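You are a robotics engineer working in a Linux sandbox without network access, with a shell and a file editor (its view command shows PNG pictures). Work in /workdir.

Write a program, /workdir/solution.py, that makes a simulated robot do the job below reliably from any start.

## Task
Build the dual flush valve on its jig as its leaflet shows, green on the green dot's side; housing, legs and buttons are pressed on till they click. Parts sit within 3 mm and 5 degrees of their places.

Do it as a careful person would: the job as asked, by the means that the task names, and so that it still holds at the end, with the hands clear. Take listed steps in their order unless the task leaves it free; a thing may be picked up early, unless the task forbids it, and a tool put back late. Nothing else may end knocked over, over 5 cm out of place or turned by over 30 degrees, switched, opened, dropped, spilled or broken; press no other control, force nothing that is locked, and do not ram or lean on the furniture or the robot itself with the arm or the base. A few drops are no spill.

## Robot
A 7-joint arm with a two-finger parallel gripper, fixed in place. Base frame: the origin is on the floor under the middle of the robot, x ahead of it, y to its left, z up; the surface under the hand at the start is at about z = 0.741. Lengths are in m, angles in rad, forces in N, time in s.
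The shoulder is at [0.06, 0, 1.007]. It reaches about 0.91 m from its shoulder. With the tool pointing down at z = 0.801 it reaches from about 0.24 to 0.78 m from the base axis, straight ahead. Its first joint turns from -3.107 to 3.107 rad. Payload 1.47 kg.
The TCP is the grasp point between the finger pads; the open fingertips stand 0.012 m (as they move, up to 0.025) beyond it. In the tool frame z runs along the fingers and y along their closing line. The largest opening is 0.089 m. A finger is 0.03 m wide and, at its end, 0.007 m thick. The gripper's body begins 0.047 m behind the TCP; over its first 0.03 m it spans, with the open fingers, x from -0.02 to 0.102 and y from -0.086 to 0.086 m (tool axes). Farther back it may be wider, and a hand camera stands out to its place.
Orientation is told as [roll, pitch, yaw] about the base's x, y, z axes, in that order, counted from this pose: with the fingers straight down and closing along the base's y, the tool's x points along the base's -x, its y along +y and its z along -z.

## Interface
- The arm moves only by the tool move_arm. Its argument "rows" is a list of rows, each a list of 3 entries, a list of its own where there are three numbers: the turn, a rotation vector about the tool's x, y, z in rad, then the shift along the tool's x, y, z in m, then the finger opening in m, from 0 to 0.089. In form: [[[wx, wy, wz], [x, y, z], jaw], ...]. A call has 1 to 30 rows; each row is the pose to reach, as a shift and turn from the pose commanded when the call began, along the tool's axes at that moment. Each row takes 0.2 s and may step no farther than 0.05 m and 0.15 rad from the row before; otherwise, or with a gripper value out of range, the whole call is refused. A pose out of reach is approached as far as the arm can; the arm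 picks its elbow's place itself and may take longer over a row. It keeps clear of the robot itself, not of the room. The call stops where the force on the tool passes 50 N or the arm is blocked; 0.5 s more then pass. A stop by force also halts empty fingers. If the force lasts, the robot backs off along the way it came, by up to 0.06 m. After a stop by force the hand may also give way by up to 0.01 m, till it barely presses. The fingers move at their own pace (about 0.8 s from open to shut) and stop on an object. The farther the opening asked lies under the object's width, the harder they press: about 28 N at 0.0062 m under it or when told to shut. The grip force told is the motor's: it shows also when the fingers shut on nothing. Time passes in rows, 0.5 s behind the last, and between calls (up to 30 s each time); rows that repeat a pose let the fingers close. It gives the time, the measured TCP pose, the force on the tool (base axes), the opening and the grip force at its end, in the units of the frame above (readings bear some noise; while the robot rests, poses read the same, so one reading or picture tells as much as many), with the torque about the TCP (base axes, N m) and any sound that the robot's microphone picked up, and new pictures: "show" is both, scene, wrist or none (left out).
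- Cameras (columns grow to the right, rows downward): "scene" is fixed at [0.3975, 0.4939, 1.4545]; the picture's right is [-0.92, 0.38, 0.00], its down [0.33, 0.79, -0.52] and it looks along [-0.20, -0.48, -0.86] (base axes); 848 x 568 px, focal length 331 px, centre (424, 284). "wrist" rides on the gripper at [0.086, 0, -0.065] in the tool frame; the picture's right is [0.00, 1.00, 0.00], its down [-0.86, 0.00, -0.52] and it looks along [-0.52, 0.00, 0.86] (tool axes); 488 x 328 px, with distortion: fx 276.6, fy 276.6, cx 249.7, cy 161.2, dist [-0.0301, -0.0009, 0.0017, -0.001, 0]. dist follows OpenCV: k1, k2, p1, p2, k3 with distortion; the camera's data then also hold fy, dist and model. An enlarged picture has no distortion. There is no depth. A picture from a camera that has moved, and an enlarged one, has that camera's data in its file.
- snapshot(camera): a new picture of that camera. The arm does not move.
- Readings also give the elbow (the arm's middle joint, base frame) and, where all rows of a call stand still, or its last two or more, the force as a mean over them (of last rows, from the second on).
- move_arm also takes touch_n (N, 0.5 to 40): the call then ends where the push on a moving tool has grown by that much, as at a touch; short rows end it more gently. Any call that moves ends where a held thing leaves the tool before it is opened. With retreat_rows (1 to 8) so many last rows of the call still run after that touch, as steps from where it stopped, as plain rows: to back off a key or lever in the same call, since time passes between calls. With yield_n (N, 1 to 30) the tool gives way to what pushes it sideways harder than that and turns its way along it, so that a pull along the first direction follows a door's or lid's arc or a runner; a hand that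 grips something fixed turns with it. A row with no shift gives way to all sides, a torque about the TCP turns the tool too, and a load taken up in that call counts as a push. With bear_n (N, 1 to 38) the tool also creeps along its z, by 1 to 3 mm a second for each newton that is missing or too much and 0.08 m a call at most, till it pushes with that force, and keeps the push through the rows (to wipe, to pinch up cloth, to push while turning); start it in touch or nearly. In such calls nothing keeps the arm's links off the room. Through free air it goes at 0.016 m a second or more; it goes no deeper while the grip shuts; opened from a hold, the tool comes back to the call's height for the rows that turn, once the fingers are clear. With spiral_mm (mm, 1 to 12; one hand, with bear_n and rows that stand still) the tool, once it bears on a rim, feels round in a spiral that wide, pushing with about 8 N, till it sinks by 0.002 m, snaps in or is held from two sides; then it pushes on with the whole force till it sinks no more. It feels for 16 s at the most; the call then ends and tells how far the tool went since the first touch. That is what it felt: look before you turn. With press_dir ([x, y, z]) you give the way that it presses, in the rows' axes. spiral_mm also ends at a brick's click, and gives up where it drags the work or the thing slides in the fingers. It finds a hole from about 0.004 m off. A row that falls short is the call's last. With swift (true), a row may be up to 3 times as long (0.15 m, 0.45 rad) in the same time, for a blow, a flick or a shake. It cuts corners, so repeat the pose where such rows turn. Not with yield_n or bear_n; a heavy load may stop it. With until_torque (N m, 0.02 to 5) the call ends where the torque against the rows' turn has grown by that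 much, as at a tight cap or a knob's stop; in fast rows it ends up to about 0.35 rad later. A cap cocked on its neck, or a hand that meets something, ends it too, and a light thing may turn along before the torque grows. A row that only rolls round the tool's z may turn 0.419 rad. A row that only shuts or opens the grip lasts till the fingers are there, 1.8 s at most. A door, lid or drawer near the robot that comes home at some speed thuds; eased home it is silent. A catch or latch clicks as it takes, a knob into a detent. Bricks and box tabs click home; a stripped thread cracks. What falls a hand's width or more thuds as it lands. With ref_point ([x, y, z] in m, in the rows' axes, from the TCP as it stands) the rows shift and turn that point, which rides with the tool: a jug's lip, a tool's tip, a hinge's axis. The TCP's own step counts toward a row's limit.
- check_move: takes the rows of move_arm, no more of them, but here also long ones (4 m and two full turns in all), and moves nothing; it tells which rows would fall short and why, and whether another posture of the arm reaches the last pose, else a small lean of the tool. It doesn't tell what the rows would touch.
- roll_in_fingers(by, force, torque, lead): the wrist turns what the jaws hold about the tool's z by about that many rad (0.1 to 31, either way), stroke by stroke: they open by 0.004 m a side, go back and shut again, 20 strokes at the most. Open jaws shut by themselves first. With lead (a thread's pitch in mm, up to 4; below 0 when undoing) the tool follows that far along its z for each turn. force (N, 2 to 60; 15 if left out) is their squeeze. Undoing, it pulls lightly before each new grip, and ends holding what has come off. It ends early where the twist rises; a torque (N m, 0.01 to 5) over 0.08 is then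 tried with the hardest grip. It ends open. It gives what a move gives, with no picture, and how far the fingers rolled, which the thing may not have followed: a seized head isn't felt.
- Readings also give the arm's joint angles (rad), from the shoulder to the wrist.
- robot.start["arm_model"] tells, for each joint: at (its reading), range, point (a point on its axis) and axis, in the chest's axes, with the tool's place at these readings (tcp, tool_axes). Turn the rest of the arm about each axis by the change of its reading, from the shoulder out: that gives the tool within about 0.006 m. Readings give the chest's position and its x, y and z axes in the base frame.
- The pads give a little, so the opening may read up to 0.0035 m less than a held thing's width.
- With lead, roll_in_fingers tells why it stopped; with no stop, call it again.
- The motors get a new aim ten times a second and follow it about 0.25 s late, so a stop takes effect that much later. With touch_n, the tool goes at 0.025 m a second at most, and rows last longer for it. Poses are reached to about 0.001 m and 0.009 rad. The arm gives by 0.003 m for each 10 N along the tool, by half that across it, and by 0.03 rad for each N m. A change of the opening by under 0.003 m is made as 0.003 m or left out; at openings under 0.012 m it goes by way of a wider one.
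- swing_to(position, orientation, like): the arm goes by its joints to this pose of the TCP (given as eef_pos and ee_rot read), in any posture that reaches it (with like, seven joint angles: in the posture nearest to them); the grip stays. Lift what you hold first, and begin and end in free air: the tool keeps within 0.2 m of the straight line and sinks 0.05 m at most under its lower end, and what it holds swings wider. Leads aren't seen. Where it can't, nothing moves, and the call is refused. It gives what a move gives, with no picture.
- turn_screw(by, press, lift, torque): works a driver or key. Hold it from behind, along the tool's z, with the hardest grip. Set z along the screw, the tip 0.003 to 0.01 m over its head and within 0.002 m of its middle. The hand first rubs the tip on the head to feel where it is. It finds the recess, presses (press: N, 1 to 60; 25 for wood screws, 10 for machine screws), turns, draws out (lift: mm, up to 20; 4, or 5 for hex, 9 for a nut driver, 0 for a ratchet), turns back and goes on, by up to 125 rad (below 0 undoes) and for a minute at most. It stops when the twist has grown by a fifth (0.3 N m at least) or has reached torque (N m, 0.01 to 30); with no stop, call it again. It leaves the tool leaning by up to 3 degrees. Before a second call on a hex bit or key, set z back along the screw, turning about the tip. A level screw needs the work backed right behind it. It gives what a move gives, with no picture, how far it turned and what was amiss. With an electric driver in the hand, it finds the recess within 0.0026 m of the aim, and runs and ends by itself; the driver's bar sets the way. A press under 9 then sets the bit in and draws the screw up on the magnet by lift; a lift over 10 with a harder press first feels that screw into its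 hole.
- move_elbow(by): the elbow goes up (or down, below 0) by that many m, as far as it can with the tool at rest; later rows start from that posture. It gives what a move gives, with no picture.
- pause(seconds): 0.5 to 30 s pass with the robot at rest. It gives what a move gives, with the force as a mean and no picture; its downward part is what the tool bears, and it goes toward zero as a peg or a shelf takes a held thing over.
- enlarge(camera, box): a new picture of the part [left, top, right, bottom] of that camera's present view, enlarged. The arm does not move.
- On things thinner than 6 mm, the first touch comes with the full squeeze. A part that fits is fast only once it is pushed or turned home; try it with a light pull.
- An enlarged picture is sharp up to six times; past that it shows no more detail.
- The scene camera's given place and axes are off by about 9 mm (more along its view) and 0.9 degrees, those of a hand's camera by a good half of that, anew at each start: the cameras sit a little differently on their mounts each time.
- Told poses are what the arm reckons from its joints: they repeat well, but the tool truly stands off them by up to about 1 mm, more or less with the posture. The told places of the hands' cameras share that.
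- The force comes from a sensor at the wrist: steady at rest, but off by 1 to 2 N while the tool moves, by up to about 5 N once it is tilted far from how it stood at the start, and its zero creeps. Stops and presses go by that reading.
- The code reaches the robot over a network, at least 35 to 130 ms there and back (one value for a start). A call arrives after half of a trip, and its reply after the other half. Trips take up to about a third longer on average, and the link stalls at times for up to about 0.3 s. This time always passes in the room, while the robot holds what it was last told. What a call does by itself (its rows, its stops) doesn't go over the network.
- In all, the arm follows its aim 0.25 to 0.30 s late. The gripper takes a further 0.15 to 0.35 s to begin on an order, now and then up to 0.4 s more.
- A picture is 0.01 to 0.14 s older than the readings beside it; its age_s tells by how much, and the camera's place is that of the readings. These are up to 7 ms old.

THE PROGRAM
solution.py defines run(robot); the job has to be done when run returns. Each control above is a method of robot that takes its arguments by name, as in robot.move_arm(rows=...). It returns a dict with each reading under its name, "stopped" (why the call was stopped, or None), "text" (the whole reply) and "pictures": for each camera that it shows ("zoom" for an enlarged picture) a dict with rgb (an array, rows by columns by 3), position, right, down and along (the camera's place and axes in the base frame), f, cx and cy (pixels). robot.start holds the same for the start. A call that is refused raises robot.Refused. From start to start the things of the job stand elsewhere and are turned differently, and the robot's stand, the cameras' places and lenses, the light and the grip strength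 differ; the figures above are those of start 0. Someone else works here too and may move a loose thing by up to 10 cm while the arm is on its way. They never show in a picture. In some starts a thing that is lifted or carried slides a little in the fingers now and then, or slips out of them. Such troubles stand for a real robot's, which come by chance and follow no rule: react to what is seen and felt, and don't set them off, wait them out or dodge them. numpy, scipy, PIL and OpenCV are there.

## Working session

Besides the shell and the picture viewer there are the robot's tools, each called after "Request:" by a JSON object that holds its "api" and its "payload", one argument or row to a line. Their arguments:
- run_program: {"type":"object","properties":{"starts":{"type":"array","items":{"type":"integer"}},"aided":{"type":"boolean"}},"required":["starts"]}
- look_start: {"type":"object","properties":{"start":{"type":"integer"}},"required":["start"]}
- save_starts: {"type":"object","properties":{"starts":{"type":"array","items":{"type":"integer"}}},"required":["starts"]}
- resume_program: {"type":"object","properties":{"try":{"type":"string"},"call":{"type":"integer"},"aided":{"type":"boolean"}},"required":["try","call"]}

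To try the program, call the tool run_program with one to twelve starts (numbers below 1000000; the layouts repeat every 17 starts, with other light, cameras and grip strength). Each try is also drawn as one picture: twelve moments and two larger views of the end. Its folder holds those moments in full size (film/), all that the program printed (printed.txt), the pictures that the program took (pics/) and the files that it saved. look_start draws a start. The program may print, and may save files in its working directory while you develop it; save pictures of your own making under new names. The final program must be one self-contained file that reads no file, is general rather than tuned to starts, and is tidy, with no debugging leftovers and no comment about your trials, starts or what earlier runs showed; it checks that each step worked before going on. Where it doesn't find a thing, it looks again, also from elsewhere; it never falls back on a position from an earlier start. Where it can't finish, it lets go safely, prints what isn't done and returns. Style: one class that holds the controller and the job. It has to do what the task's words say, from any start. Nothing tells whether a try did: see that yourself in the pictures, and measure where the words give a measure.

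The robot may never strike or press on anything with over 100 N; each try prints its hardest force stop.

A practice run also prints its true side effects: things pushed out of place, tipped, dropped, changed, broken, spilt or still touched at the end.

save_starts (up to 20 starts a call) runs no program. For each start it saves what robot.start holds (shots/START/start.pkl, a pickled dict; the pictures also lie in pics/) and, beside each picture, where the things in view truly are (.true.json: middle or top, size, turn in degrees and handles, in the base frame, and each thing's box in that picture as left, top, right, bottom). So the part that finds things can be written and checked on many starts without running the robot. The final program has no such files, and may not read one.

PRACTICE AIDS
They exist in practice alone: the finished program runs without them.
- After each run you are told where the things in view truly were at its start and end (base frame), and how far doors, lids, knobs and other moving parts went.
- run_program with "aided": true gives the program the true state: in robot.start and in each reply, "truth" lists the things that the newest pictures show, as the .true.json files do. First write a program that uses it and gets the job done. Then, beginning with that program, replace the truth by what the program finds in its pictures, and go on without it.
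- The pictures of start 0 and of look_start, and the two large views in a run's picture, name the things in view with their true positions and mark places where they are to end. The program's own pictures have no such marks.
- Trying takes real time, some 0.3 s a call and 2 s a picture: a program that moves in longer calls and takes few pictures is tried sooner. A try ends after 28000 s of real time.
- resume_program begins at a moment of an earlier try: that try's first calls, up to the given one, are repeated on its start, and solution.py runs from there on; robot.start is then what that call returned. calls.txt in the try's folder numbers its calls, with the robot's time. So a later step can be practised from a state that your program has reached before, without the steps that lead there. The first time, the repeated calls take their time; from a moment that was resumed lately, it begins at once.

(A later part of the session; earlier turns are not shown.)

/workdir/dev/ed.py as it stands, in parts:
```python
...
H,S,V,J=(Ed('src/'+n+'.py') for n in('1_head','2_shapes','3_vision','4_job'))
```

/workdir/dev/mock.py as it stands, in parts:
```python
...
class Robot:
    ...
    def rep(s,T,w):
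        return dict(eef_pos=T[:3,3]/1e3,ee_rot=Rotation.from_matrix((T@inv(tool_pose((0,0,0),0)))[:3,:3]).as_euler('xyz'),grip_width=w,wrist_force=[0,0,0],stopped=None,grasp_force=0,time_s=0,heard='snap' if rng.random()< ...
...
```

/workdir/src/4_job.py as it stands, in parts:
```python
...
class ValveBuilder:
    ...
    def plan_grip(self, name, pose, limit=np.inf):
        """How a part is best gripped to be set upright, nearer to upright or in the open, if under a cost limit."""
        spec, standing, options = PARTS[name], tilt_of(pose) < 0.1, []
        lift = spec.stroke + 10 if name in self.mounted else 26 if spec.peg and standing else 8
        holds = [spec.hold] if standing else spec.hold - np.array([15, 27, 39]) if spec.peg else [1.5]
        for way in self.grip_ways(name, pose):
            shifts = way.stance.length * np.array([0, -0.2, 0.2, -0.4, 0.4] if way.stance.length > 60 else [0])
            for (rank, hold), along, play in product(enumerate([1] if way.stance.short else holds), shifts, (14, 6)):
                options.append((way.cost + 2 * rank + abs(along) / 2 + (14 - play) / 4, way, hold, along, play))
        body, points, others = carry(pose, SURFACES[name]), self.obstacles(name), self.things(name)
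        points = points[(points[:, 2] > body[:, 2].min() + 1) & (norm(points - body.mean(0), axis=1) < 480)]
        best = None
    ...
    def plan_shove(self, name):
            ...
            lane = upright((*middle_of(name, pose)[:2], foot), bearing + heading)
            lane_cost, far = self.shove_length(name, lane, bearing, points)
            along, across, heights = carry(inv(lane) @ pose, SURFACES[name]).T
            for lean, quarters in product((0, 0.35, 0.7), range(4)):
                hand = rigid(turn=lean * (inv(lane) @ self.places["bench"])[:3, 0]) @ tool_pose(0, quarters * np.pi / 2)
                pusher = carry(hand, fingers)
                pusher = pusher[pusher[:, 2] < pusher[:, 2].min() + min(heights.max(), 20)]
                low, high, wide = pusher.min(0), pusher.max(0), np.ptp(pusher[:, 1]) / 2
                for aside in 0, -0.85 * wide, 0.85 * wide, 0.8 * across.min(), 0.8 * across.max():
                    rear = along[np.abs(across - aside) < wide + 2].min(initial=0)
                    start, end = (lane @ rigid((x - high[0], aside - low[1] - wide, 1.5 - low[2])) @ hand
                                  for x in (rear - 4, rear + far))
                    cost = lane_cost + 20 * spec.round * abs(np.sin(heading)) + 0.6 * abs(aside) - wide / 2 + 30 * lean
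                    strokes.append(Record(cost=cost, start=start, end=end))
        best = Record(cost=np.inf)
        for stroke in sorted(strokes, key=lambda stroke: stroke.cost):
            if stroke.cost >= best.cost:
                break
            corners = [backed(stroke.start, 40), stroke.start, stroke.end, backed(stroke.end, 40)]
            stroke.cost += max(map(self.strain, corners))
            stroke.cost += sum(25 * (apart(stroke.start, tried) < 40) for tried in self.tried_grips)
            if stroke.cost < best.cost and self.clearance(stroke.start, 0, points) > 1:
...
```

```bash
cd /workdir; sed -n 471,920p src/4_job.py
```

```text
        if self.jaw < 89:
            self.set_jaw(89)
        if height > 450:
            self.unwind()

    def find_jig(self):
        ahead = self.azimuth(self.tool)
        self.jaw = 89
        self.move(raised(self.tool, max(1090 - self.tool[2, 3], 0)))
        for radius, turn in product((520, 400), (0, -0.45, 0.45, -0.9, 0.9, -1.35, 1.35)):
            azimuth = np.clip(ahead + turn, -2, 2)
            place = (*(self.shoulder[:2] + radius * np.array([np.cos(azimuth), np.sin(azimuth)])), 1130)
            self.move(tool_pose(place, azimuth + np.pi, LOOK_DOWN))
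            view = self.look()
            for found in detect(view, SHAPES["jig"], 740, None, 15):
                LOG("jig", radius, turn, found.support, found.share)  #D
                self.white = np.median(spot_colours(view, carry(found.pose, SHAPES["jig"].spots["white"])), axis=0)
                return found.pose, view
        raise Setback("the jig is nowhere to be seen")

    def calibrate(self):
        """Finds the jig, and learns from it and from the fingers how the camera really sits on the hand."""
        jig, first_view = self.find_jig()
        jig_views, finger_views = [first_view], []
        for height, turn, opening in ((270, -1.25, 89), (170, -1, 60), (200, -0.5, 30), (170, 0, 89)):
            self.jaw = opening
            self.move(self.drawn_in(tool_pose(carry(jig, (0, 0, height)), yaw_of(jig) + turn * np.pi)))
            jig_views.append(self.look(carry(jig, circle(0, 0, 40, 75, 12))))
            if opening < 89:
                finger_views.append(self.look(carry(self.tool, edge_points(finger_edges(opening))[0]), 45))
                finger_views[-1].blockers = []
        view, form = finger_views[-1], finger_edges(finger_views[-1].opening)
        guesses = [fit([view], form, nudged(view.tool, view.pose, (0, 0, depth, 0, 0, 0)), (18, 18, 0, 0, 0, 0),
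                       (20, 20, 20, 0, 0, 0), view.pose).pose for depth in range(-16, 17, 4)]
        fingers = max((fit([view], form, guess, (4, 4, 4, 0, 0, 0), (20, 20, 20, 0, 0, 0)) for guess in guesses),
                      key=lambda found: found.support)
        step = inv(view.told) @ view.tool @ inv(fingers.pose) @ view.told
        for _ in range(4):
            self.mount_error = self.mount_error @ step
            for view in jig_views + finger_views:
                view.pose = view.told @ self.mount_error
            if _ == 0:
                jig = fit([first_view], SHAPES["jig"], jig, (18, 18, 18, 0, 0, 0), (30, 30, 30, 0, 0, 0.1)).pose
            step, jig, supports = solve_mount(jig, jig_views, finger_views)
        LOG("mount", twist(self.mount_error) * [1, 1, 1, 1e3, 1e3, 1e3], np.array(supports), twist(jig), TRUE("jig", jig))  #D
        if min(supports) < 0.5:
            raise Setback("the hand camera could not be calibrated")
        self.places.update(jig=jig, bench=jig)
        self.table = jig[2, 3]

    def on_bench(self, name, pose, view):
        """Whether a thing can stand there: on the free bench top, in sight and clear of all others."""
        x, y, _ = carry(inv(self.places["bench"]), pose[:3, 3])
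        body = carry(pose, SURFACES[name] * (0.8, 0.8, 1))
        return (-470 < x < 500 and BENCH_EDGE - 20 < y < 300 and in_sight(view, body, self.things(name)).mean() > 0.5
                and all(distance(form, carry(inv(at), body)) > 0 for form, at in self.things(name)))

    def spot(self, name, views):
        """Enters a loose thing's place, if the pictures show it."""
        found = [(f, view) for view in views for f in detect(view, SHAPES[name], self.table, self.white)
                 if self.on_bench(name, f.pose, view)]
        pegs = [peg for peg in PARTS.keys() - self.mounted - self.fallen if name == "block" and PARTS[peg].peg]
        for f, view in found:
            for peg in pegs:
                seen = fit([view], SHAPES[peg], f.pose @ PARTS[peg].slot, (2, 2, 0, 0, 0, 0), (2, 2, 0, 0, 0, 0),
                           others=[(SHAPES[name], f.pose)])
                f.support += seen.support * colours_agree(view, SHAPES[peg], seen.pose, self.white)
        if found:
            best = max((f for f, _ in found), key=lambda f: f.support)
            self.places[name] = best.pose
            self.places.update({peg: best.pose @ PARTS[peg].slot for peg in pegs})
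            LOG(" spot", name, round(best.support, 2), len(found), carry(inv(self.places["jig"]), best.pose[:3, 3]).round(), TRUE(name, best.pose))  #D

    def supports(self):
        """Points that a fallen part may rest on."""
        top = carry(self.places["bench"], list(product(range(-600, 600, 4), range(BENCH_EDGE, 290, 4), [0])))
        return np.vstack([top, self.obstacles("bench", "leaflet")])

    def sits(self, name, views):
        """Whether pictures show a part on its seat."""
        spec, seat, others = PARTS[name], self.places["jig"] @ PARTS[name].seat, self.things(name)
        found = fit(views, spec.form, seat, (3, 3, 0, 0, 0, 0), (3, 3, 3, 0.05, 0.05, 0.05 * (not spec.round)),
                    seat @ spec.middle, others)
        LOG("NOTE sits", FIT(found, seat, views, name, others))  #D
        return (found.support > 0.55 and norm(middle_of(name, found.pose) - middle_of(name, seat)) < 3.5
                and sum(colours_agree(view, spec.form, found.pose, self.white, others) for view in views) > 1)

    def inspect(self, name, place, again=True):
        """Looks at a place from three sides, and enters how a part sits or lies there, if it does."""
        spec, frame, views = PARTS[name], upright(place, self.azimuth(rigid(place))), []
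        for offset in (-65, 112, 0), (130, 0, 0), (-65, -112, 0):
            self.hover(carry(frame, offset), 325 + (place[2] - self.table) / 2)
            views.append(self.look(circle(*place, radius_of(name) + 10, 12), 8))
        self.places.pop(name, None)
        seat = self.places["jig"] @ spec.seat
        if norm(place - middle_of(name, seat)) < 20 and self.sits(name, views):
            self.places[name] = seat
            self.mounted.add(name)
            return
        supports = self.supports()
        supports = supports[np.argsort(norm((supports - place)[:, :2], axis=1))[:500]]
        found = find_fallen(name, views, supports, self.places, self.white, self.outset)
        LOG("NOTE inspect", name, found.merit, round(np.degrees(tilt_of(found.pose))), TRUE(name, found.pose), FIT(found, found.pose, views, name, self.things())[:0])  #D
        if found.merit < 0.78:
            return
        if np.mean([in_picture(view, carry(found.pose, SURFACES[name])) for view in views]) < 0.9:
            if again:
                self.inspect(name, middle_of(name, found.pose), again=False)
            return
        reverse = spec.reversible and found.pose[:3, 2] @ self.known_ends.get(name, (0, 0, 1)) < 0
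        pose = turned_over(spec, found.pose) if reverse else found.pose
        flat = laid_flat(name, pose, self.table)
        self.places[name] = flat if np.abs(carry(flat - pose, HULLS[name].points)).max() < 2.2 else pose
        self.fallen.add(name)
        self.tumbled.add(name)

    def search(self, name, views):
        """Follows up the likeliest trace of a fallen part."""
        supports = self.supports()
        for lead in (place for sought, place in self.false_leads if sought == name):
            supports = supports[norm((supports - lead)[:, :2], axis=1) > 30]
        found = find_fallen(name, views, supports, self.places, self.white, self.outset)
        place = middle_of(name, found.pose)
        LOG("NOTE search", name, found.merit, carry(inv(self.places["jig"]), place).round())  #D
        if found.merit > 0.5:
            self.inspect(name, place)
            self.false_leads.append((name, place))

    def survey(self):
        """Finds all loose things anew, from further places as long as any is missing."""
        standing = [name for name in ("block", "housing", "bridge", "bezel", "float", "seal ring", "plunger",
                                      "green button", "blue button", "ring weight")
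                    if name not in self.mounted | self.fallen]
        bench, views, inspected, self.false_leads = self.places["bench"], [], set(), []
        for count, spot in enumerate(SURVEY_SPOTS, 1):
            self.hover(carry(bench, (*spot, 0)), 490)
            views.append(self.overview())
            if count < (4 if self.fallen else 3):
                continue
            self.places = {name: self.places[name] for name in {"jig", "bench"} | self.mounted | inspected}
            self.places["leaflet"] = find_leaflet(views, bench).pose
            for name in standing:
                if name not in inspected:
                    self.spot(name, views)
            self.outset = self.outset or Record(views=views[:], places=dict(self.places))
            for name in PARTS:
                if name not in self.places and (name in self.fallen or count > 5):
                    self.search(name, views)
                    inspected |= {name} & self.places.keys()
            if self.places.keys() >= {"block", *PARTS}:
                return

    def measure(self, name, view, span=6):
        """Corrects a resting thing's place by a close picture. Tells whether the picture bears it out."""
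        pose, others = self.places[name], self.things(name)
        form, tilted = seen_as(name, pose), tilt_of(pose) > 0.1
        span = min(span, 3) if name in self.fallen else span
        turn = span / 60 if form.lines or tilted else 0
        middle = upright(carry(pose, SURFACES[name].mean(0)), yaw_of(pose))
        spreads = (9, 9, 0.4 * (view.pose[2, 2] > -0.75), 0, 0, 3 * turn)
        found = fit([view], form, pose, (span, span, 0, 0, 0, turn), spreads, middle, others)
        LOG("  measure", name, FIT(found, pose, [view], name, others, middle), TRUE(name, found.pose))  #D
        if found.support < (0.4 if tilted else 0.55) or found.share < 0.2:
            return False
        self.places[name] = found.pose
        return True

    # ------------------------------------------------------------ handling

    def check_hold(self, stop=None):
        if self.held and (self.opening < self.held.opening - 2 or "left the tool" in str(stop)):
            name, self.held = self.held.name, None
            self.fallen.add(name)
            self.known_ends.pop(name, None)
            seat = self.places["jig"] @ PARTS[name].seat
            if norm((self.tool - seat)[:2, 3]) < 30:
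                self.places[name] = seat
            raise Setback(f"the {name} slipped out of the fingers")

    def look_at_hold(self):
        """Sees whether the held part has slid or swung in the fingers, and corrects its pose in the hand."""
        name, pose, others = self.held.name, self.tool @ self.held.pose, self.things()
        view, spec, form = self.look_at(name, pose, 20), PARTS[name], seen_as(name, pose)
        height = min(carry(inv(self.held.pose), (0, 0, 15))[2], spec.top - 3)
        pads = upright(carry(pose, (0, 0, height)), yaw_of(self.tool))
        steady = fit([view], form, pose, np.zeros(6), (0.15, 0.3, 0.5, 0.003, 0.01, 0.003), pads, others)
        across = 5 * np.sin(tilt_of(self.tool))
        slid = fit([view], form, steady.pose, (across * (not spec.peg), 0, 8, 0, 0.12, 0),
                   (0.15 + across / 2, 0.3, 5, 0.003, 0.1, 0.003), pads, others)
        found = slid if slid.support > steady.support + 0.03 else steady
        LOG("  in hand", FIT(found, pose, [view], name, others, pads), steady.support, slid.support, TRUE(name, found.pose))  #D
        if found.support > 0.45:
            self.held.pose = inv(self.tool) @ found.pose

    def pick(self, name, grip):
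        LOG("  grip plan", np.array([grip.cost, *grip.info]))  #D
        planned, self.jaw = self.places[name], grip.opening
        self.tried_grips.append(grip.tool)
        self.travel(grip.above)
        if not self.measure(name, self.look_at(name, planned, 25)):
            if name not in self.fallen:
                del self.places[name]
            raise Setback(f"the {name} is no longer where it was")
        self.missed_grips += 1
        change = self.places[name] @ inv(planned)
        tool, above = change @ grip.tool, change @ grip.above
        way = self.line(above, tool, 4.5)
        if tilt_of(planned) > 0.1:
            way = way[:-1] + self.line(way[-2], raised(tool, -1), 1.2)
        self.follow(self.line(self.tool, above, 4) + way, touch_n=4)
        if self.tool[2, 3] > tool[2, 3] + 3:
            self.move(above, 5)
            raise Setback(f"the hand met something on its way to the {name}")
        self.set_jaw(grip.stance.width - (6 if name == "seal ring" else 14))
        LOG("  gripped", self.opening, _D.calls[-1][2]["grasp_force"], self.force, twist(inv(tool) @ self.tool)[:3])  #D
        off_centre = middle_of(name, inv(self.tool) @ change @ grip.turned)[1]
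        self.places[name] = rigid(-off_centre * self.tool[:3, 1]) @ change @ grip.turned
        if abs(self.opening - grip.stance.width + 1) > 3 or not (
                self.measure(name, self.look_at(name, self.places[name]), 4) or name in self.fallen):
            self.set_jaw(grip.opening)
            self.move(above, 5)
            raise Setback(f"the fingers did not get a proper hold of the {name}")
        source, self.missed_grips = self.places.pop(name), 0
        self.mounted.discard(name)
        self.held = Record(name=name, pose=inv(self.tool) @ source, opening=self.opening, stance=grip.stance.pose,
                           source=source, lift=grip.lift)
        self.move(raised(self.tool, grip.lift), 5)

    def shove(self, name):
        start, end = self.plan_shove(name)
        self.fallen.add(name)
        self.tried_grips.append(start)
        self.jaw = 0
        self.travel(backed(start, 40))
        self.move(start, 3, touch_n=4)
        if self.tool[2, 3] < start[2, 3] + 3:
            self.move(raised(end, self.tool[2, 3] - end[2, 3]), 3, touch_n=8)
            pushed = (self.tool - start)[:3, 3] * (1, 1, 0)
            self.places[name] = rigid(pushed - 4 * unit(pushed)) @ self.places[name]
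        self.move(backed(self.tool, 40), 8)

    def carry_to(self, goal):
        """Carries the held part low over the bench, and lifts it only near its goal."""
        points, away = self.obstacles(), (self.tool - goal)[:3, 3] * (1, 1, 0)
        near = rigid(unit(away) * min(norm(away), 160)) @ goal
        headroom = lowest(goal @ self.held.pose, SURFACES[self.held.name]) - self.table - 25
        for low in (raised(near, -down) for down in np.arange(headroom, 20, -20)):
            if self.strain(low) == 0 and self.clearance(low, self.opening, points, self.held) > 20:
                return self.travel(low, goal)
        return self.travel(goal)

    def let_go(self):
        """Opens the fingers and draws them up clear of the part."""
        name, pose, self.held = self.held.name, self.tool @ self.held.pose, None
        self.places[name] = pose
        if name in self.known_ends:
            self.known_ends[name] = pose[:3, 2]
        self.set_jaw(self.opening + 8)
        top = carry(pose, SURFACES[name])[:, 2].max()
        self.move(raised(self.tool, top + 9 - lowest(self.tool, tip_corners(self.opening))), 7)

    def aim_at_guides(self, name):
        """The jig's pose as the things that guide the held part stand now."""
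        spec, jig = PARTS[name], self.places["jig"]
        view = self.look(np.vstack([carry(self.places[guide], SURFACES[guide]) for guide in spec.guides]))
        view.blockers.append((spec.form, self.tool @ self.held.pose))
        shifts = []
        for guide in spec.guides:
            if view.pose[2, 2] < -0.6:
                self.measure(guide, view, 2)
            nominal = PARTS[guide].seat if guide in PARTS else np.eye(4)
            shifts.append((self.places[guide] @ inv(nominal) @ spec.seat - jig @ spec.seat)[:3, 3] * (1, 1, 0))
        return rigid(np.mean(shifts, axis=0)) @ jig

    def lower(self, seat, stroke, let_go_height=lambda: 0):
        """Lowers the held part by touch and lets it go; where it lands on a rim, it tries again close by."""
        held = self.held
        for hop in HOPS:
            tool, drop = seat @ inv(held.pose), let_go_height()
            tool = rigid(carry(upright((0, 0, 0), yaw_of(tool)), (*hop, 0))) @ tool
            self.settle(raised(tool, stroke + 4), held.pose[:3, 3])
            self.move(raised(self.tool, -stroke - 4 + (drop or -7)), 1.6, touch_n=6 if stroke > 8 else 3)
            height = (self.tool @ held.pose)[2, 3] - seat[2, 3]
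            LOG("  lowered", hop, self.force @ self.places["jig"][:3, :3], (self.tool @ held.pose - seat)[:3, 3] @ self.places["jig"][:3, :3], TRUE(held.name, seat))  #D
            if height < drop + 4:
                return self.let_go()
            self.move(raised(self.tool, max(stroke - height, 0) + 4), 4)
            self.look_at_hold()
        raise Setback(f"the {held.name} does not go down to its place")

    def insert(self, name):
        spec, seat = PARTS[name], self.plan_seat(name)
        self.carry_to(raised(self.places["jig"] @ seat @ inv(self.held.pose), spec.stroke + 30))
        self.look_at_hold()
        self.lower(self.aim_at_guides(name) @ seat, spec.stroke, self.let_go_height)
        self.places[name] = self.places["jig"] @ spec.seat
        self.mounted.add(name)

    def set_down(self, rest, stroke=2):
        self.travel(raised(rest @ inv(self.held.pose), stroke + 12))
        self.look_at_hold()
        self.lower(rest, stroke)

    def put_back(self):
        """Returns the held part to where it was taken from; failing that, lets it go as low as it will go."""
        self.fallen.add(self.held.name)
        try:
            self.set_down(self.held.source, self.held.lift - 6)
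        except Setback as setback:
            print(setback)
        if self.held:
            self.held = None
            self.move(raised(self.tool, self.table - self.tool[2, 3]), 3, touch_n=4)
            self.set_jaw(self.opening + 8)
            self.move(raised(self.tool, 60), 8)

    def press(self, name):
        """Presses on a part's top with the fingertips till it clicks, without pushing it sideways."""
        self.set_jaw(31 if name == "housing" else 0)
        tip, top = (0, 0, fingertip(self.jaw)), carry(self.places[name], (0, 0, PARTS[name].top))
        ready = tool_pose(top + (0, 0, tip[2] + 7), lean_and_yaw(self.tool)[1])
        if norm((ready - self.tool)[:3, 3]) > 60:
            self.travel(raised(ready, 10))
        self.settle(ready, tip)
        rest, spot, pushed = self.force, carry(self.tool, tip), np.zeros(3)
        inward = unit((self.shoulder - top) * (1, 1, 0))
        self.move(raised(self.tool, -5), 2)
        while not self.clicked and (self.force - rest)[2] < 40 and pushed[2] > -40:
            sideways = 0.15 * (self.force - rest) + 0.5 * (spot - carry(self.tool, tip)) + 0.3 * inward
            shift = np.array([*sideways[:2], -2.5])
            if not self.follow([rigid(shift / 2) @ self.tool, rigid(shift) @ self.tool]):
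                break
            pushed += shift
            LOG("  pressed", (carry(self.tool, tip) - top) @ self.places["jig"][:3, :3], (self.force - rest) @ self.places["jig"][:3, :3], sideways @ self.places["jig"][:3, :2])  #D
        eased = rigid(-pushed) @ self.tool
        self.follow(self.line(self.tool, eased, 5) + self.line(eased, raised(eased, 14), 7))
        if not self.clicked:
            raise Setback(f"the {name} did not click", tries=3)

    def check_seat(self, name):
        if not self.measure(name, self.look_at(name, self.places[name]), 3):
            self.mounted.remove(name)
            self.fallen.add(name)
            raise Setback(f"the {name} does not seem to sit right")

    def locate(self, name):
        """Makes sure that a part's place is known; one that has fallen is looked at anew each time."""
        if abs(self.joints[2]) >= 1.5:
            self.hover(carry(self.places["bench"], (0, -130, 0)), 490)
        if name in self.fallen - self.mounted and name in self.places:
            self.inspect(name, middle_of(name, self.places[name]))
        if name not in self.places:
            self.survey()
        if name not in self.places:
            raise Setback(f"the {name} is nowhere to be seen", tries=2)

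    def advance(self, name):
        """Takes a part one step further: into the open, towards upright, or onto its seat. Tells if it is done."""
        self.locate(name)
        if name not in self.mounted:
            grip, tilt = self.plan_grip(name, self.places[name]), tilt_of(self.places[name])
            if not grip or self.missed_grips > 1:
                self.missed_grips = 0
                self.shove(name)
                return False
            self.pick(name, grip)
            if grip.stance.short or tilt > 0.1 and not PARTS[name].peg:
                self.set_down(self.plan_rest())
                return False
            self.insert(name)
            self.check_seat(name)
        if PARTS[name].clicks and not self.clicked:
            self.press(name)
            self.check_seat(name)
        return True

    def take_off(self, name):
        """Takes a part off the valve again; a rod is laid down to go in other end first. Tells if it is off."""
        self.locate(name)
        if name not in self.mounted:
            return True
        grip = self.plan_grip(name, self.places[name])
        if not grip:
            raise Setback(f"the hand cannot get at the {name}", tries=1)
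        self.fallen.add(name)
        self.pick(name, grip)
        if PARTS[name].peg:
            self.known_ends[name] = (0, 0, -1)
            self.held.pose, self.held.source = (turned_over(PARTS[name], at) for at in (self.held.pose, self.held.source))
            self.held.stance = tool_pose((0, 0, 0), 0, 0.95) @ self.held.pose
        self.set_down(self.plan_rest())
        return False

    def persist(self, step, name):
        """Repeats a step on a part till it tells that it is done. Tells whether that came about."""
        self.tried_grips, self.clicked, setbacks = [], False, []
        for _ in range(18):
            LOG("==", name, _)  #D
            try:
                if step(name):
                    return True
            except (Setback, self.robot.Refused) as setback:
                print(setback)
                LOG("SETBACK", setback)  #D
                setbacks.append(str(setback))
                if self.held:
                    self.put_back()
                if setbacks.count(str(setback)) >= getattr(setback, "tries", 3):
                    break
        return False

    def assemble(self):
        """Mounts the parts in the leaflet's order.

        A button clicks on one end of its rod only, and the ends look alike. So the button of a rod that has
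        tumbled goes first, while the bezel can still come off for the rod to be turned round.
        """
        to_do, turns_left = self.to_do, 2
        while to_do:
            if to_do == ["green button", "blue button"] and "blue rod" in self.tumbled:
                to_do.reverse()
            name = to_do[0]
            rod = name.replace("button", "rod")
            if self.persist(self.advance, name):
                self.fallen.discard(to_do.pop(0))
            elif len(to_do) == 2 and name in self.mounted and rod in self.tumbled and turns_left:
                turns_left -= 1
                to_do[:0] = [rod, "bezel"]
                if not all(self.persist(self.take_off, part_name) for part_name in to_do[2::-1]):
                    return
            else:
                return

    def build(self):
        try:
            self.calibrate()
            self.assemble()
            self.move(self.drawn_in(raised(self.tool, max(self.table + 300 - self.tool[2, 3], 0))), 20)
        except (Setback, self.robot.Refused) as setback:
            print(setback)
        print("Not mounted: " + ", ".join(self.to_do) if self.to_do else "The valve is built.")


def run(robot):
    ValveBuilder(robot).build()
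```

```bash
cd /workdir/dev; cp -r ../src src_ctx6a; cat mock.py | head -120; cat exp4.py; cat build.py
```

```text
# kinematic mock with stubbed vision: only catches crashes in the job logic.  usage: mock.py [script]
import core,sys,pickle
from core import *
sys.argv,args=sys.argv[:1],sys.argv[1:]
LOG0=core.LOG
from t9 import world
from v import Run
core.LOG=lambda *a: a[0][:4] in('SETB','NOTE') and print(*[x for x in a if isinstance(x,str)][:2],end='; ')
W=world(1);r=Run('013_start1');st=dict(r.calls[0][2]);st['pictures']={'wrist':{**st['pictures']['wrist'],'rgb':cv2.imdecode(st['pictures']['wrist']['rgb'],1)}};pic=r.pic(3) if r.calls[3][0]=='enlarge' else r.pic([c[0] for c in r.calls].index('enlarge'))
B=[];init=ValveBuilder.__init__
def __init__(s,robot): init(s,robot);B.append(s)
ValveBuilder.__init__=__init__
rng=np.random.default_rng(0)
class Robot:
    start=st
    class Refused(Exception): pass
    def rep(s,T,w):
        return dict(eef_pos=T[:3,3]/1e3,ee_rot=Rotation.from_matrix((T@inv(tool_pose((0,0,0),0)))[:3,:3]).as_euler('xyz'),grip_width=w,wrist_force=[0,0,0],stopped=None,grasp_force=0,time_s=0,heard='snap' if rng.random()<.1 and (NC[0] or len(B[0].to_do)>2) else None,**{'joint angles':[0,0,rng.choice([0,0,0,.6,2]),0,0,0,-wrap(lean_and_yaw(T)[1]-B[0].azimuth(T)-np.pi)]})
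    def move_arm(s,rows,**k):
        P=[np.eye(4)]+[rigid(np.array(x[1])*1e3,x[0]) for x in rows];assert 0<len(rows)<=30
        for a,b in zip(P,P[1:]): d=twist(inv(a)@b);assert norm(d[:3])<=50 and norm(d[3:])<=.15,d
        f=sys._getframe();w=rows[-1][2]
        while f and f.f_code.co_name!='pick': f=f.f_back
        if B[0].held: w=B[0].held.opening/1e3
        elif f: w=max(w,f.f_locals['grip'].stance.width/1e3-.001)
        return s.rep(B[0].tool@P[-1],w)
    def move_elbow(s,by): return s.rep(B[0].tool,B[0].opening/1e3)
    def swing_to(s,position,orientation,like):
        o=s.rep(B[0].tool,B[0].opening/1e3);assert np.allclose(o['ee_rot'],orientation);return o
    def pause(s,seconds): return s.move_elbow(0)
    def enlarge(s,**k): return dict(pictures=dict(zoom=pic))
def calibrate(s): s.places.update(jig=W.places['jig'],bench=W.places['jig']);s.table=W.table;s.white=np.ones(3)*200;s.jaw=89;s.move(tool_pose(carry(W.places['jig'],(0,0,250)),yaw_of(W.places['jig'])))
def spot(s,name,views):
    s.places[name]=W.places[name]
    if name=='block': s.places.update({n:W.places[n] for n in PARTS if PARTS[n].peg and n not in s.mounted|s.fallen})
ValveBuilder.calibrate=calibrate;ValveBuilder.spot=spot
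core.find_leaflet=lambda *a:Record(pose=W.places['leaflet'])
core.fit=lambda views,form,pose,*a,**k:Record(pose=pose,support=.9 if rng.random()>.03 else .1,share=1,count=9)
F={}
def ff(name,*a):
    f=sys._getframe(1)
    if f.f_code.co_name=='search':
        S=list(stances(name));p=W.places['jig']@upright((rng.uniform(-180,-160),rng.uniform(-110,-90),0),rng.choice([0,1.57,1]))@(S[1] if PARTS[name].peg else rng.choice(S)).pose@inv(PARTS[name].middle);F[name]=raised(p,W.table-lowest(p,SURFACES[name]))
    return Record(pose=F[name],merit=1,support=1,share=1)
core.find_fallen=ff
insp=ValveBuilder.inspect
def inspect(s,name,*a,**k):
    if name in s.places: F[name]=laid_flat(name,s.places[name],W.table)
    return insp(s,name,*a,**k)
core.in_picture=lambda v,p:np.ones(np.shape(p)[:-1],bool)
NC=[0]
tk=ValveBuilder.take_off
def take_off(s,n):
    NC[0]=1;print('TAKE OFF',n);return tk(s,n)
ValveBuilder.take_off=take_off
ValveBuilder.inspect=inspect
for a in args: exec(open(a).read(),core.__dict__)
core._run(core._Spy(Robot()));print('calls',len(core._D.calls))

# dev only: opens the fingers during some carries, to exercise the recovery code
def _run(robot):
    rng=np.random.default_rng(int(robot.start['pictures']['wrist']['rgb'].sum())%100000)
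    b=ValveBuilder(robot);todo={n for n in PARTS if rng.random()<{'seal ring':.15,'ring weight':.2,'float':.3,'green rod':0,'blue rod':0}.get(n,.3)}
    todo.add(rng.choice(['green rod','blue rod']))
    carry_to=b.carry_to
    def dropping(goal):
        name=b.held.name
        if name not in todo: return carry_to(goal)
        todo.discard(name);P=[]
        b.follow=lambda poses:P.extend(poses) or False
        try: carry_to(goal)
        except Setback: pass
        del b.follow
        k=int(rng.integers(3,len(P)+2));o=b.tool;P+=[P[-1]]*5
        if k>20: b.follow(P[:k-15]);o=P[k-16];P=P[k-15:];k=15
        st=[twist(inv(o)@p) for p in P[:k+3]];w=b.opening+7
        b.read(robot.move_arm(rows=[[x[3:].tolist(),(x[:3]/1e3).tolist(),(b.jaw if j<k-2 else w)/1e3] for j,x in enumerate(st)]))
        LOG('NOTE DROP',carry(inv(b.places['jig']),b.tool[:3,3]).round(),_D.t)
        b.set_jaw(w);b.check_hold('left the tool')
    b.carry_to=dropping
    b.build()
import glob,sys
src=''.join(open(f).read() for f in sorted(glob.glob('/workdir/src/[0-9]_*.py')))
if 'final' in sys.argv: src=''.join(l for l in src.splitlines(True) if not l.rstrip().endswith('#D'))
else: src+=open('/workdir/dev/harness.py').read()+''.join(open(f).read() for f in sys.argv[1:])
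compile(src,'solution.py','exec');open('/workdir/solution.py','w').write(src);print(len(src.splitlines()),'lines')
```

```bash
cd /workdir/dev; (time timeout 550 python3 mock.py exp4.py 2>&1 | tail -30) 2>&1
```

```text
NOTE swing; the seal ring is no longer where it was
SETBACK; NOTE DROP; the ring weight slipped out of the fingers
SETBACK; NOTE swing; NOTE search ring weight; NOTE inspect ring weight; NOTE swing; NOTE inspect ring weight; NOTE inspect ring weight; NOTE DROP; the second leg slipped out of the fingers
SETBACK; NOTE swing; NOTE search second leg; NOTE inspect second leg; the fingers did not get a proper hold of the green rod
SETBACK; NOTE DROP; the green rod slipped out of the fingers
SETBACK; NOTE sits s0.90 v1.00 d(-0.00 0.00 0.00|0 0 0); NOTE inspect green rod; there is no clear way for the hand
SETBACK; NOTE sits s0.90 v1.00 d(-0.00 0.00 0.00|0 0 0); NOTE inspect green rod; there is no clear way for the hand
SETBACK; NOTE sits s0.90 v1.00 d(-0.00 0.00 0.00|0 0 0); NOTE inspect green rod; there is no clear way for the hand
SETBACK; NOTE sits s0.90 v1.00 d(-0.00 0.00 0.00|0 0 0); NOTE inspect green rod; there is no clear way for the hand
SETBACK; NOTE sits s0.90 v1.00 d(-0.00 0.00 0.00|0 0 0); NOTE inspect green rod; there is no clear way for the hand
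SETBACK; Not mounted: green rod, blue rod, bezel, green button, blue button
calls 436

real	0m49.347s
user	0m49.426s
sys	0m0.132s
```

```bash
cd /workdir/dev; cat ed.py; cat t32.py; python3 - <<'E'
from ed import *
J.rep("""lift = spec.stroke + 10 if name in self.mounted else 26 if spec.peg and standing else 8""","""lift = 8 if not standing else spec.stroke + 10 if pose[2, 3] > self.table + 35 else 26 if spec.peg else 8""")
E
(time timeout 550 python3 mock.py exp4.py 2>&1 | tail -30) 2>&1
```

```text
class Ed:
    def __init__(e,f): e.f='/workdir/'+f; e.s=open(e.f).read()
    def rep(e,a,b):
        assert e.s.count(a)==1,(e.s.count(a),a); e.s=e.s.replace(a,b); e.save()
    def between(e,a,b,new):
        assert e.s.count(a)==1,(e.s.count(a),a); i=e.s.index(a);j=e.s.index(b,i);e.s=e.s[:i]+new+e.s[j:]; e.save()
    def save(e): open(e.f,'w').write(e.s)
H,S,V,J=(Ed('src/'+n+'.py') for n in('1_head','2_shapes','3_vision','4_job'))
# planner on inspected poses of runs: t32.py RUN:call ...
from t30 import *
core.LOG=lambda *a: a[0]=="   route" and a[4]<0 and print(*a)
for a in sys.argv[1:]:
    run,n=a.split(':');r=Run(run);f=[f for f in r.fits if f['n']==int(n)][-1];name=f['name'];spec=PARTS[name]
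    st=dict(r.calls[0][2]);st['pictures']={'wrist':{**st['pictures']['wrist'],'rgb':cv2.imdecode(st['pictures']['wrist']['rgb'],1)}}
    b=ValveBuilder(Record(start=st));b.places=places_of(f);b.table=b.places['jig'][2,3];b.read(r.calls[int(n)-1][2]);b.places[name]=laid_flat(name,f['pose'],b.table)
    b.travel=lambda *G:[b.route(x,y) for x,y in zip((b.tool,*G),G)]
    try:
      for k in range(3):
        t0=time.time();g=b.plan_grip(name,b.places[name])
        if not g: s,e=b.plan_shove(name);print(a,'SHOVE',((e-s)[:3,3]@b.places['jig'][:3,:3]).round(),'%.0fs'%(time.time()-t0));break
        print(a,name,np.array([g.cost,*g.info]).round(1),g.stance.width,'%.0fs'%(time.time()-t0),end=' ');t0=time.time()
        b.jaw=b.opening=g.opening;b.travel(g.above);tilt=tilt_of(b.places[name])
        b.held=Record(name=name,pose=inv(g.tool)@g.turned,stance=g.stance.pose);b.places.pop(name);b.tool=raised(g.tool,g.lift);b.joints=[-b.wrist_turn(g.tool)]*7;b.jaw=b.opening=g.stance.width
        if not g.stance.short and (spec.peg or tilt<.1): print('insert');break
        p=b.plan_rest();t=raised(p@inv(b.held.pose),14);b.travel(t);b.tool=raised(t,100);b.held=None;b.places[name]=laid_flat(name,p,b.table);print('rest',carry(inv(b.places['jig']),p[:3,3]).round(),'%.0fs'%(time.time()-t0))
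    except Setback as e: print(a,'FAIL',e)
NOTE swing; the seal ring is no longer where it was
SETBACK; NOTE DROP; the ring weight slipped out of the fingers
SETBACK; NOTE swing; NOTE search ring weight; NOTE inspect ring weight; NOTE swing; NOTE inspect ring weight; NOTE inspect ring weight; NOTE DROP; the second leg slipped out of the fingers
SETBACK; NOTE swing; NOTE search second leg; NOTE inspect second leg; the fingers did not get a proper hold of the green rod
SETBACK; NOTE DROP; the green rod slipped out of the fingers
SETBACK; NOTE sits s0.90 v1.00 d(-0.00 0.00 0.00|0 0 0); NOTE inspect green rod; the green button did not click
SETBACK; the green button did not click
SETBACK; the green button did not click
SETBACK; TAKE OFF green button
TAKE OFF green button
NOTE inspect green button; TAKE OFF bezel
TAKE OFF bezel
NOTE inspect bezel; TAKE OFF green rod
TAKE OFF green rod
NOTE inspect green rod; NOTE inspect green rod; NOTE inspect bezel; NOTE inspect green button; NOTE DROP; the blue button slipped out of the fingers
SETBACK; NOTE search blue button; NOTE inspect blue button; The valve is built.
calls 663

real	0m48.055s
user	0m48.090s
sys	0m0.208s
```

```bash
cd /workdir/dev; python3 - <<'E'
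from ed import *
J.rep("""                for aside in 0, -0.85 * wide, 0.85 * wide, 0.8 * across.min(), 0.8 * across.max():
""","""                asides = 0, -0.85 * wide, 0.85 * wide, 0.8 * across.min(), 0.8 * across.max()
                for aside, length in product(asides, {far, min(far, 10)}):
""")
J.rep("""                                  for x in (rear - 4, rear + far))
                    cost = lane_cost + 20 * spec.round * abs(np.sin(heading)) + 0.6 * abs(aside) - wide / 2 + 30 * lean
""","""                                  for x in (rear - 4, rear + length))
                    cost = (lane_cost + 20 * spec.round * abs(np.sin(heading)) + 0.6 * abs(aside) - wide / 2
                            + 30 * lean + 60 * (length < far))
""")
E
time python3 t32.py 016_start23:219 016_start25:475
```

```text
016_start23:219 SHOVE [-13.   5.   0.] 6s
016_start25:475 FAIL the hand cannot get at the blue button
real	0m10.785s
user	0m10.890s
sys	0m0.060s
```

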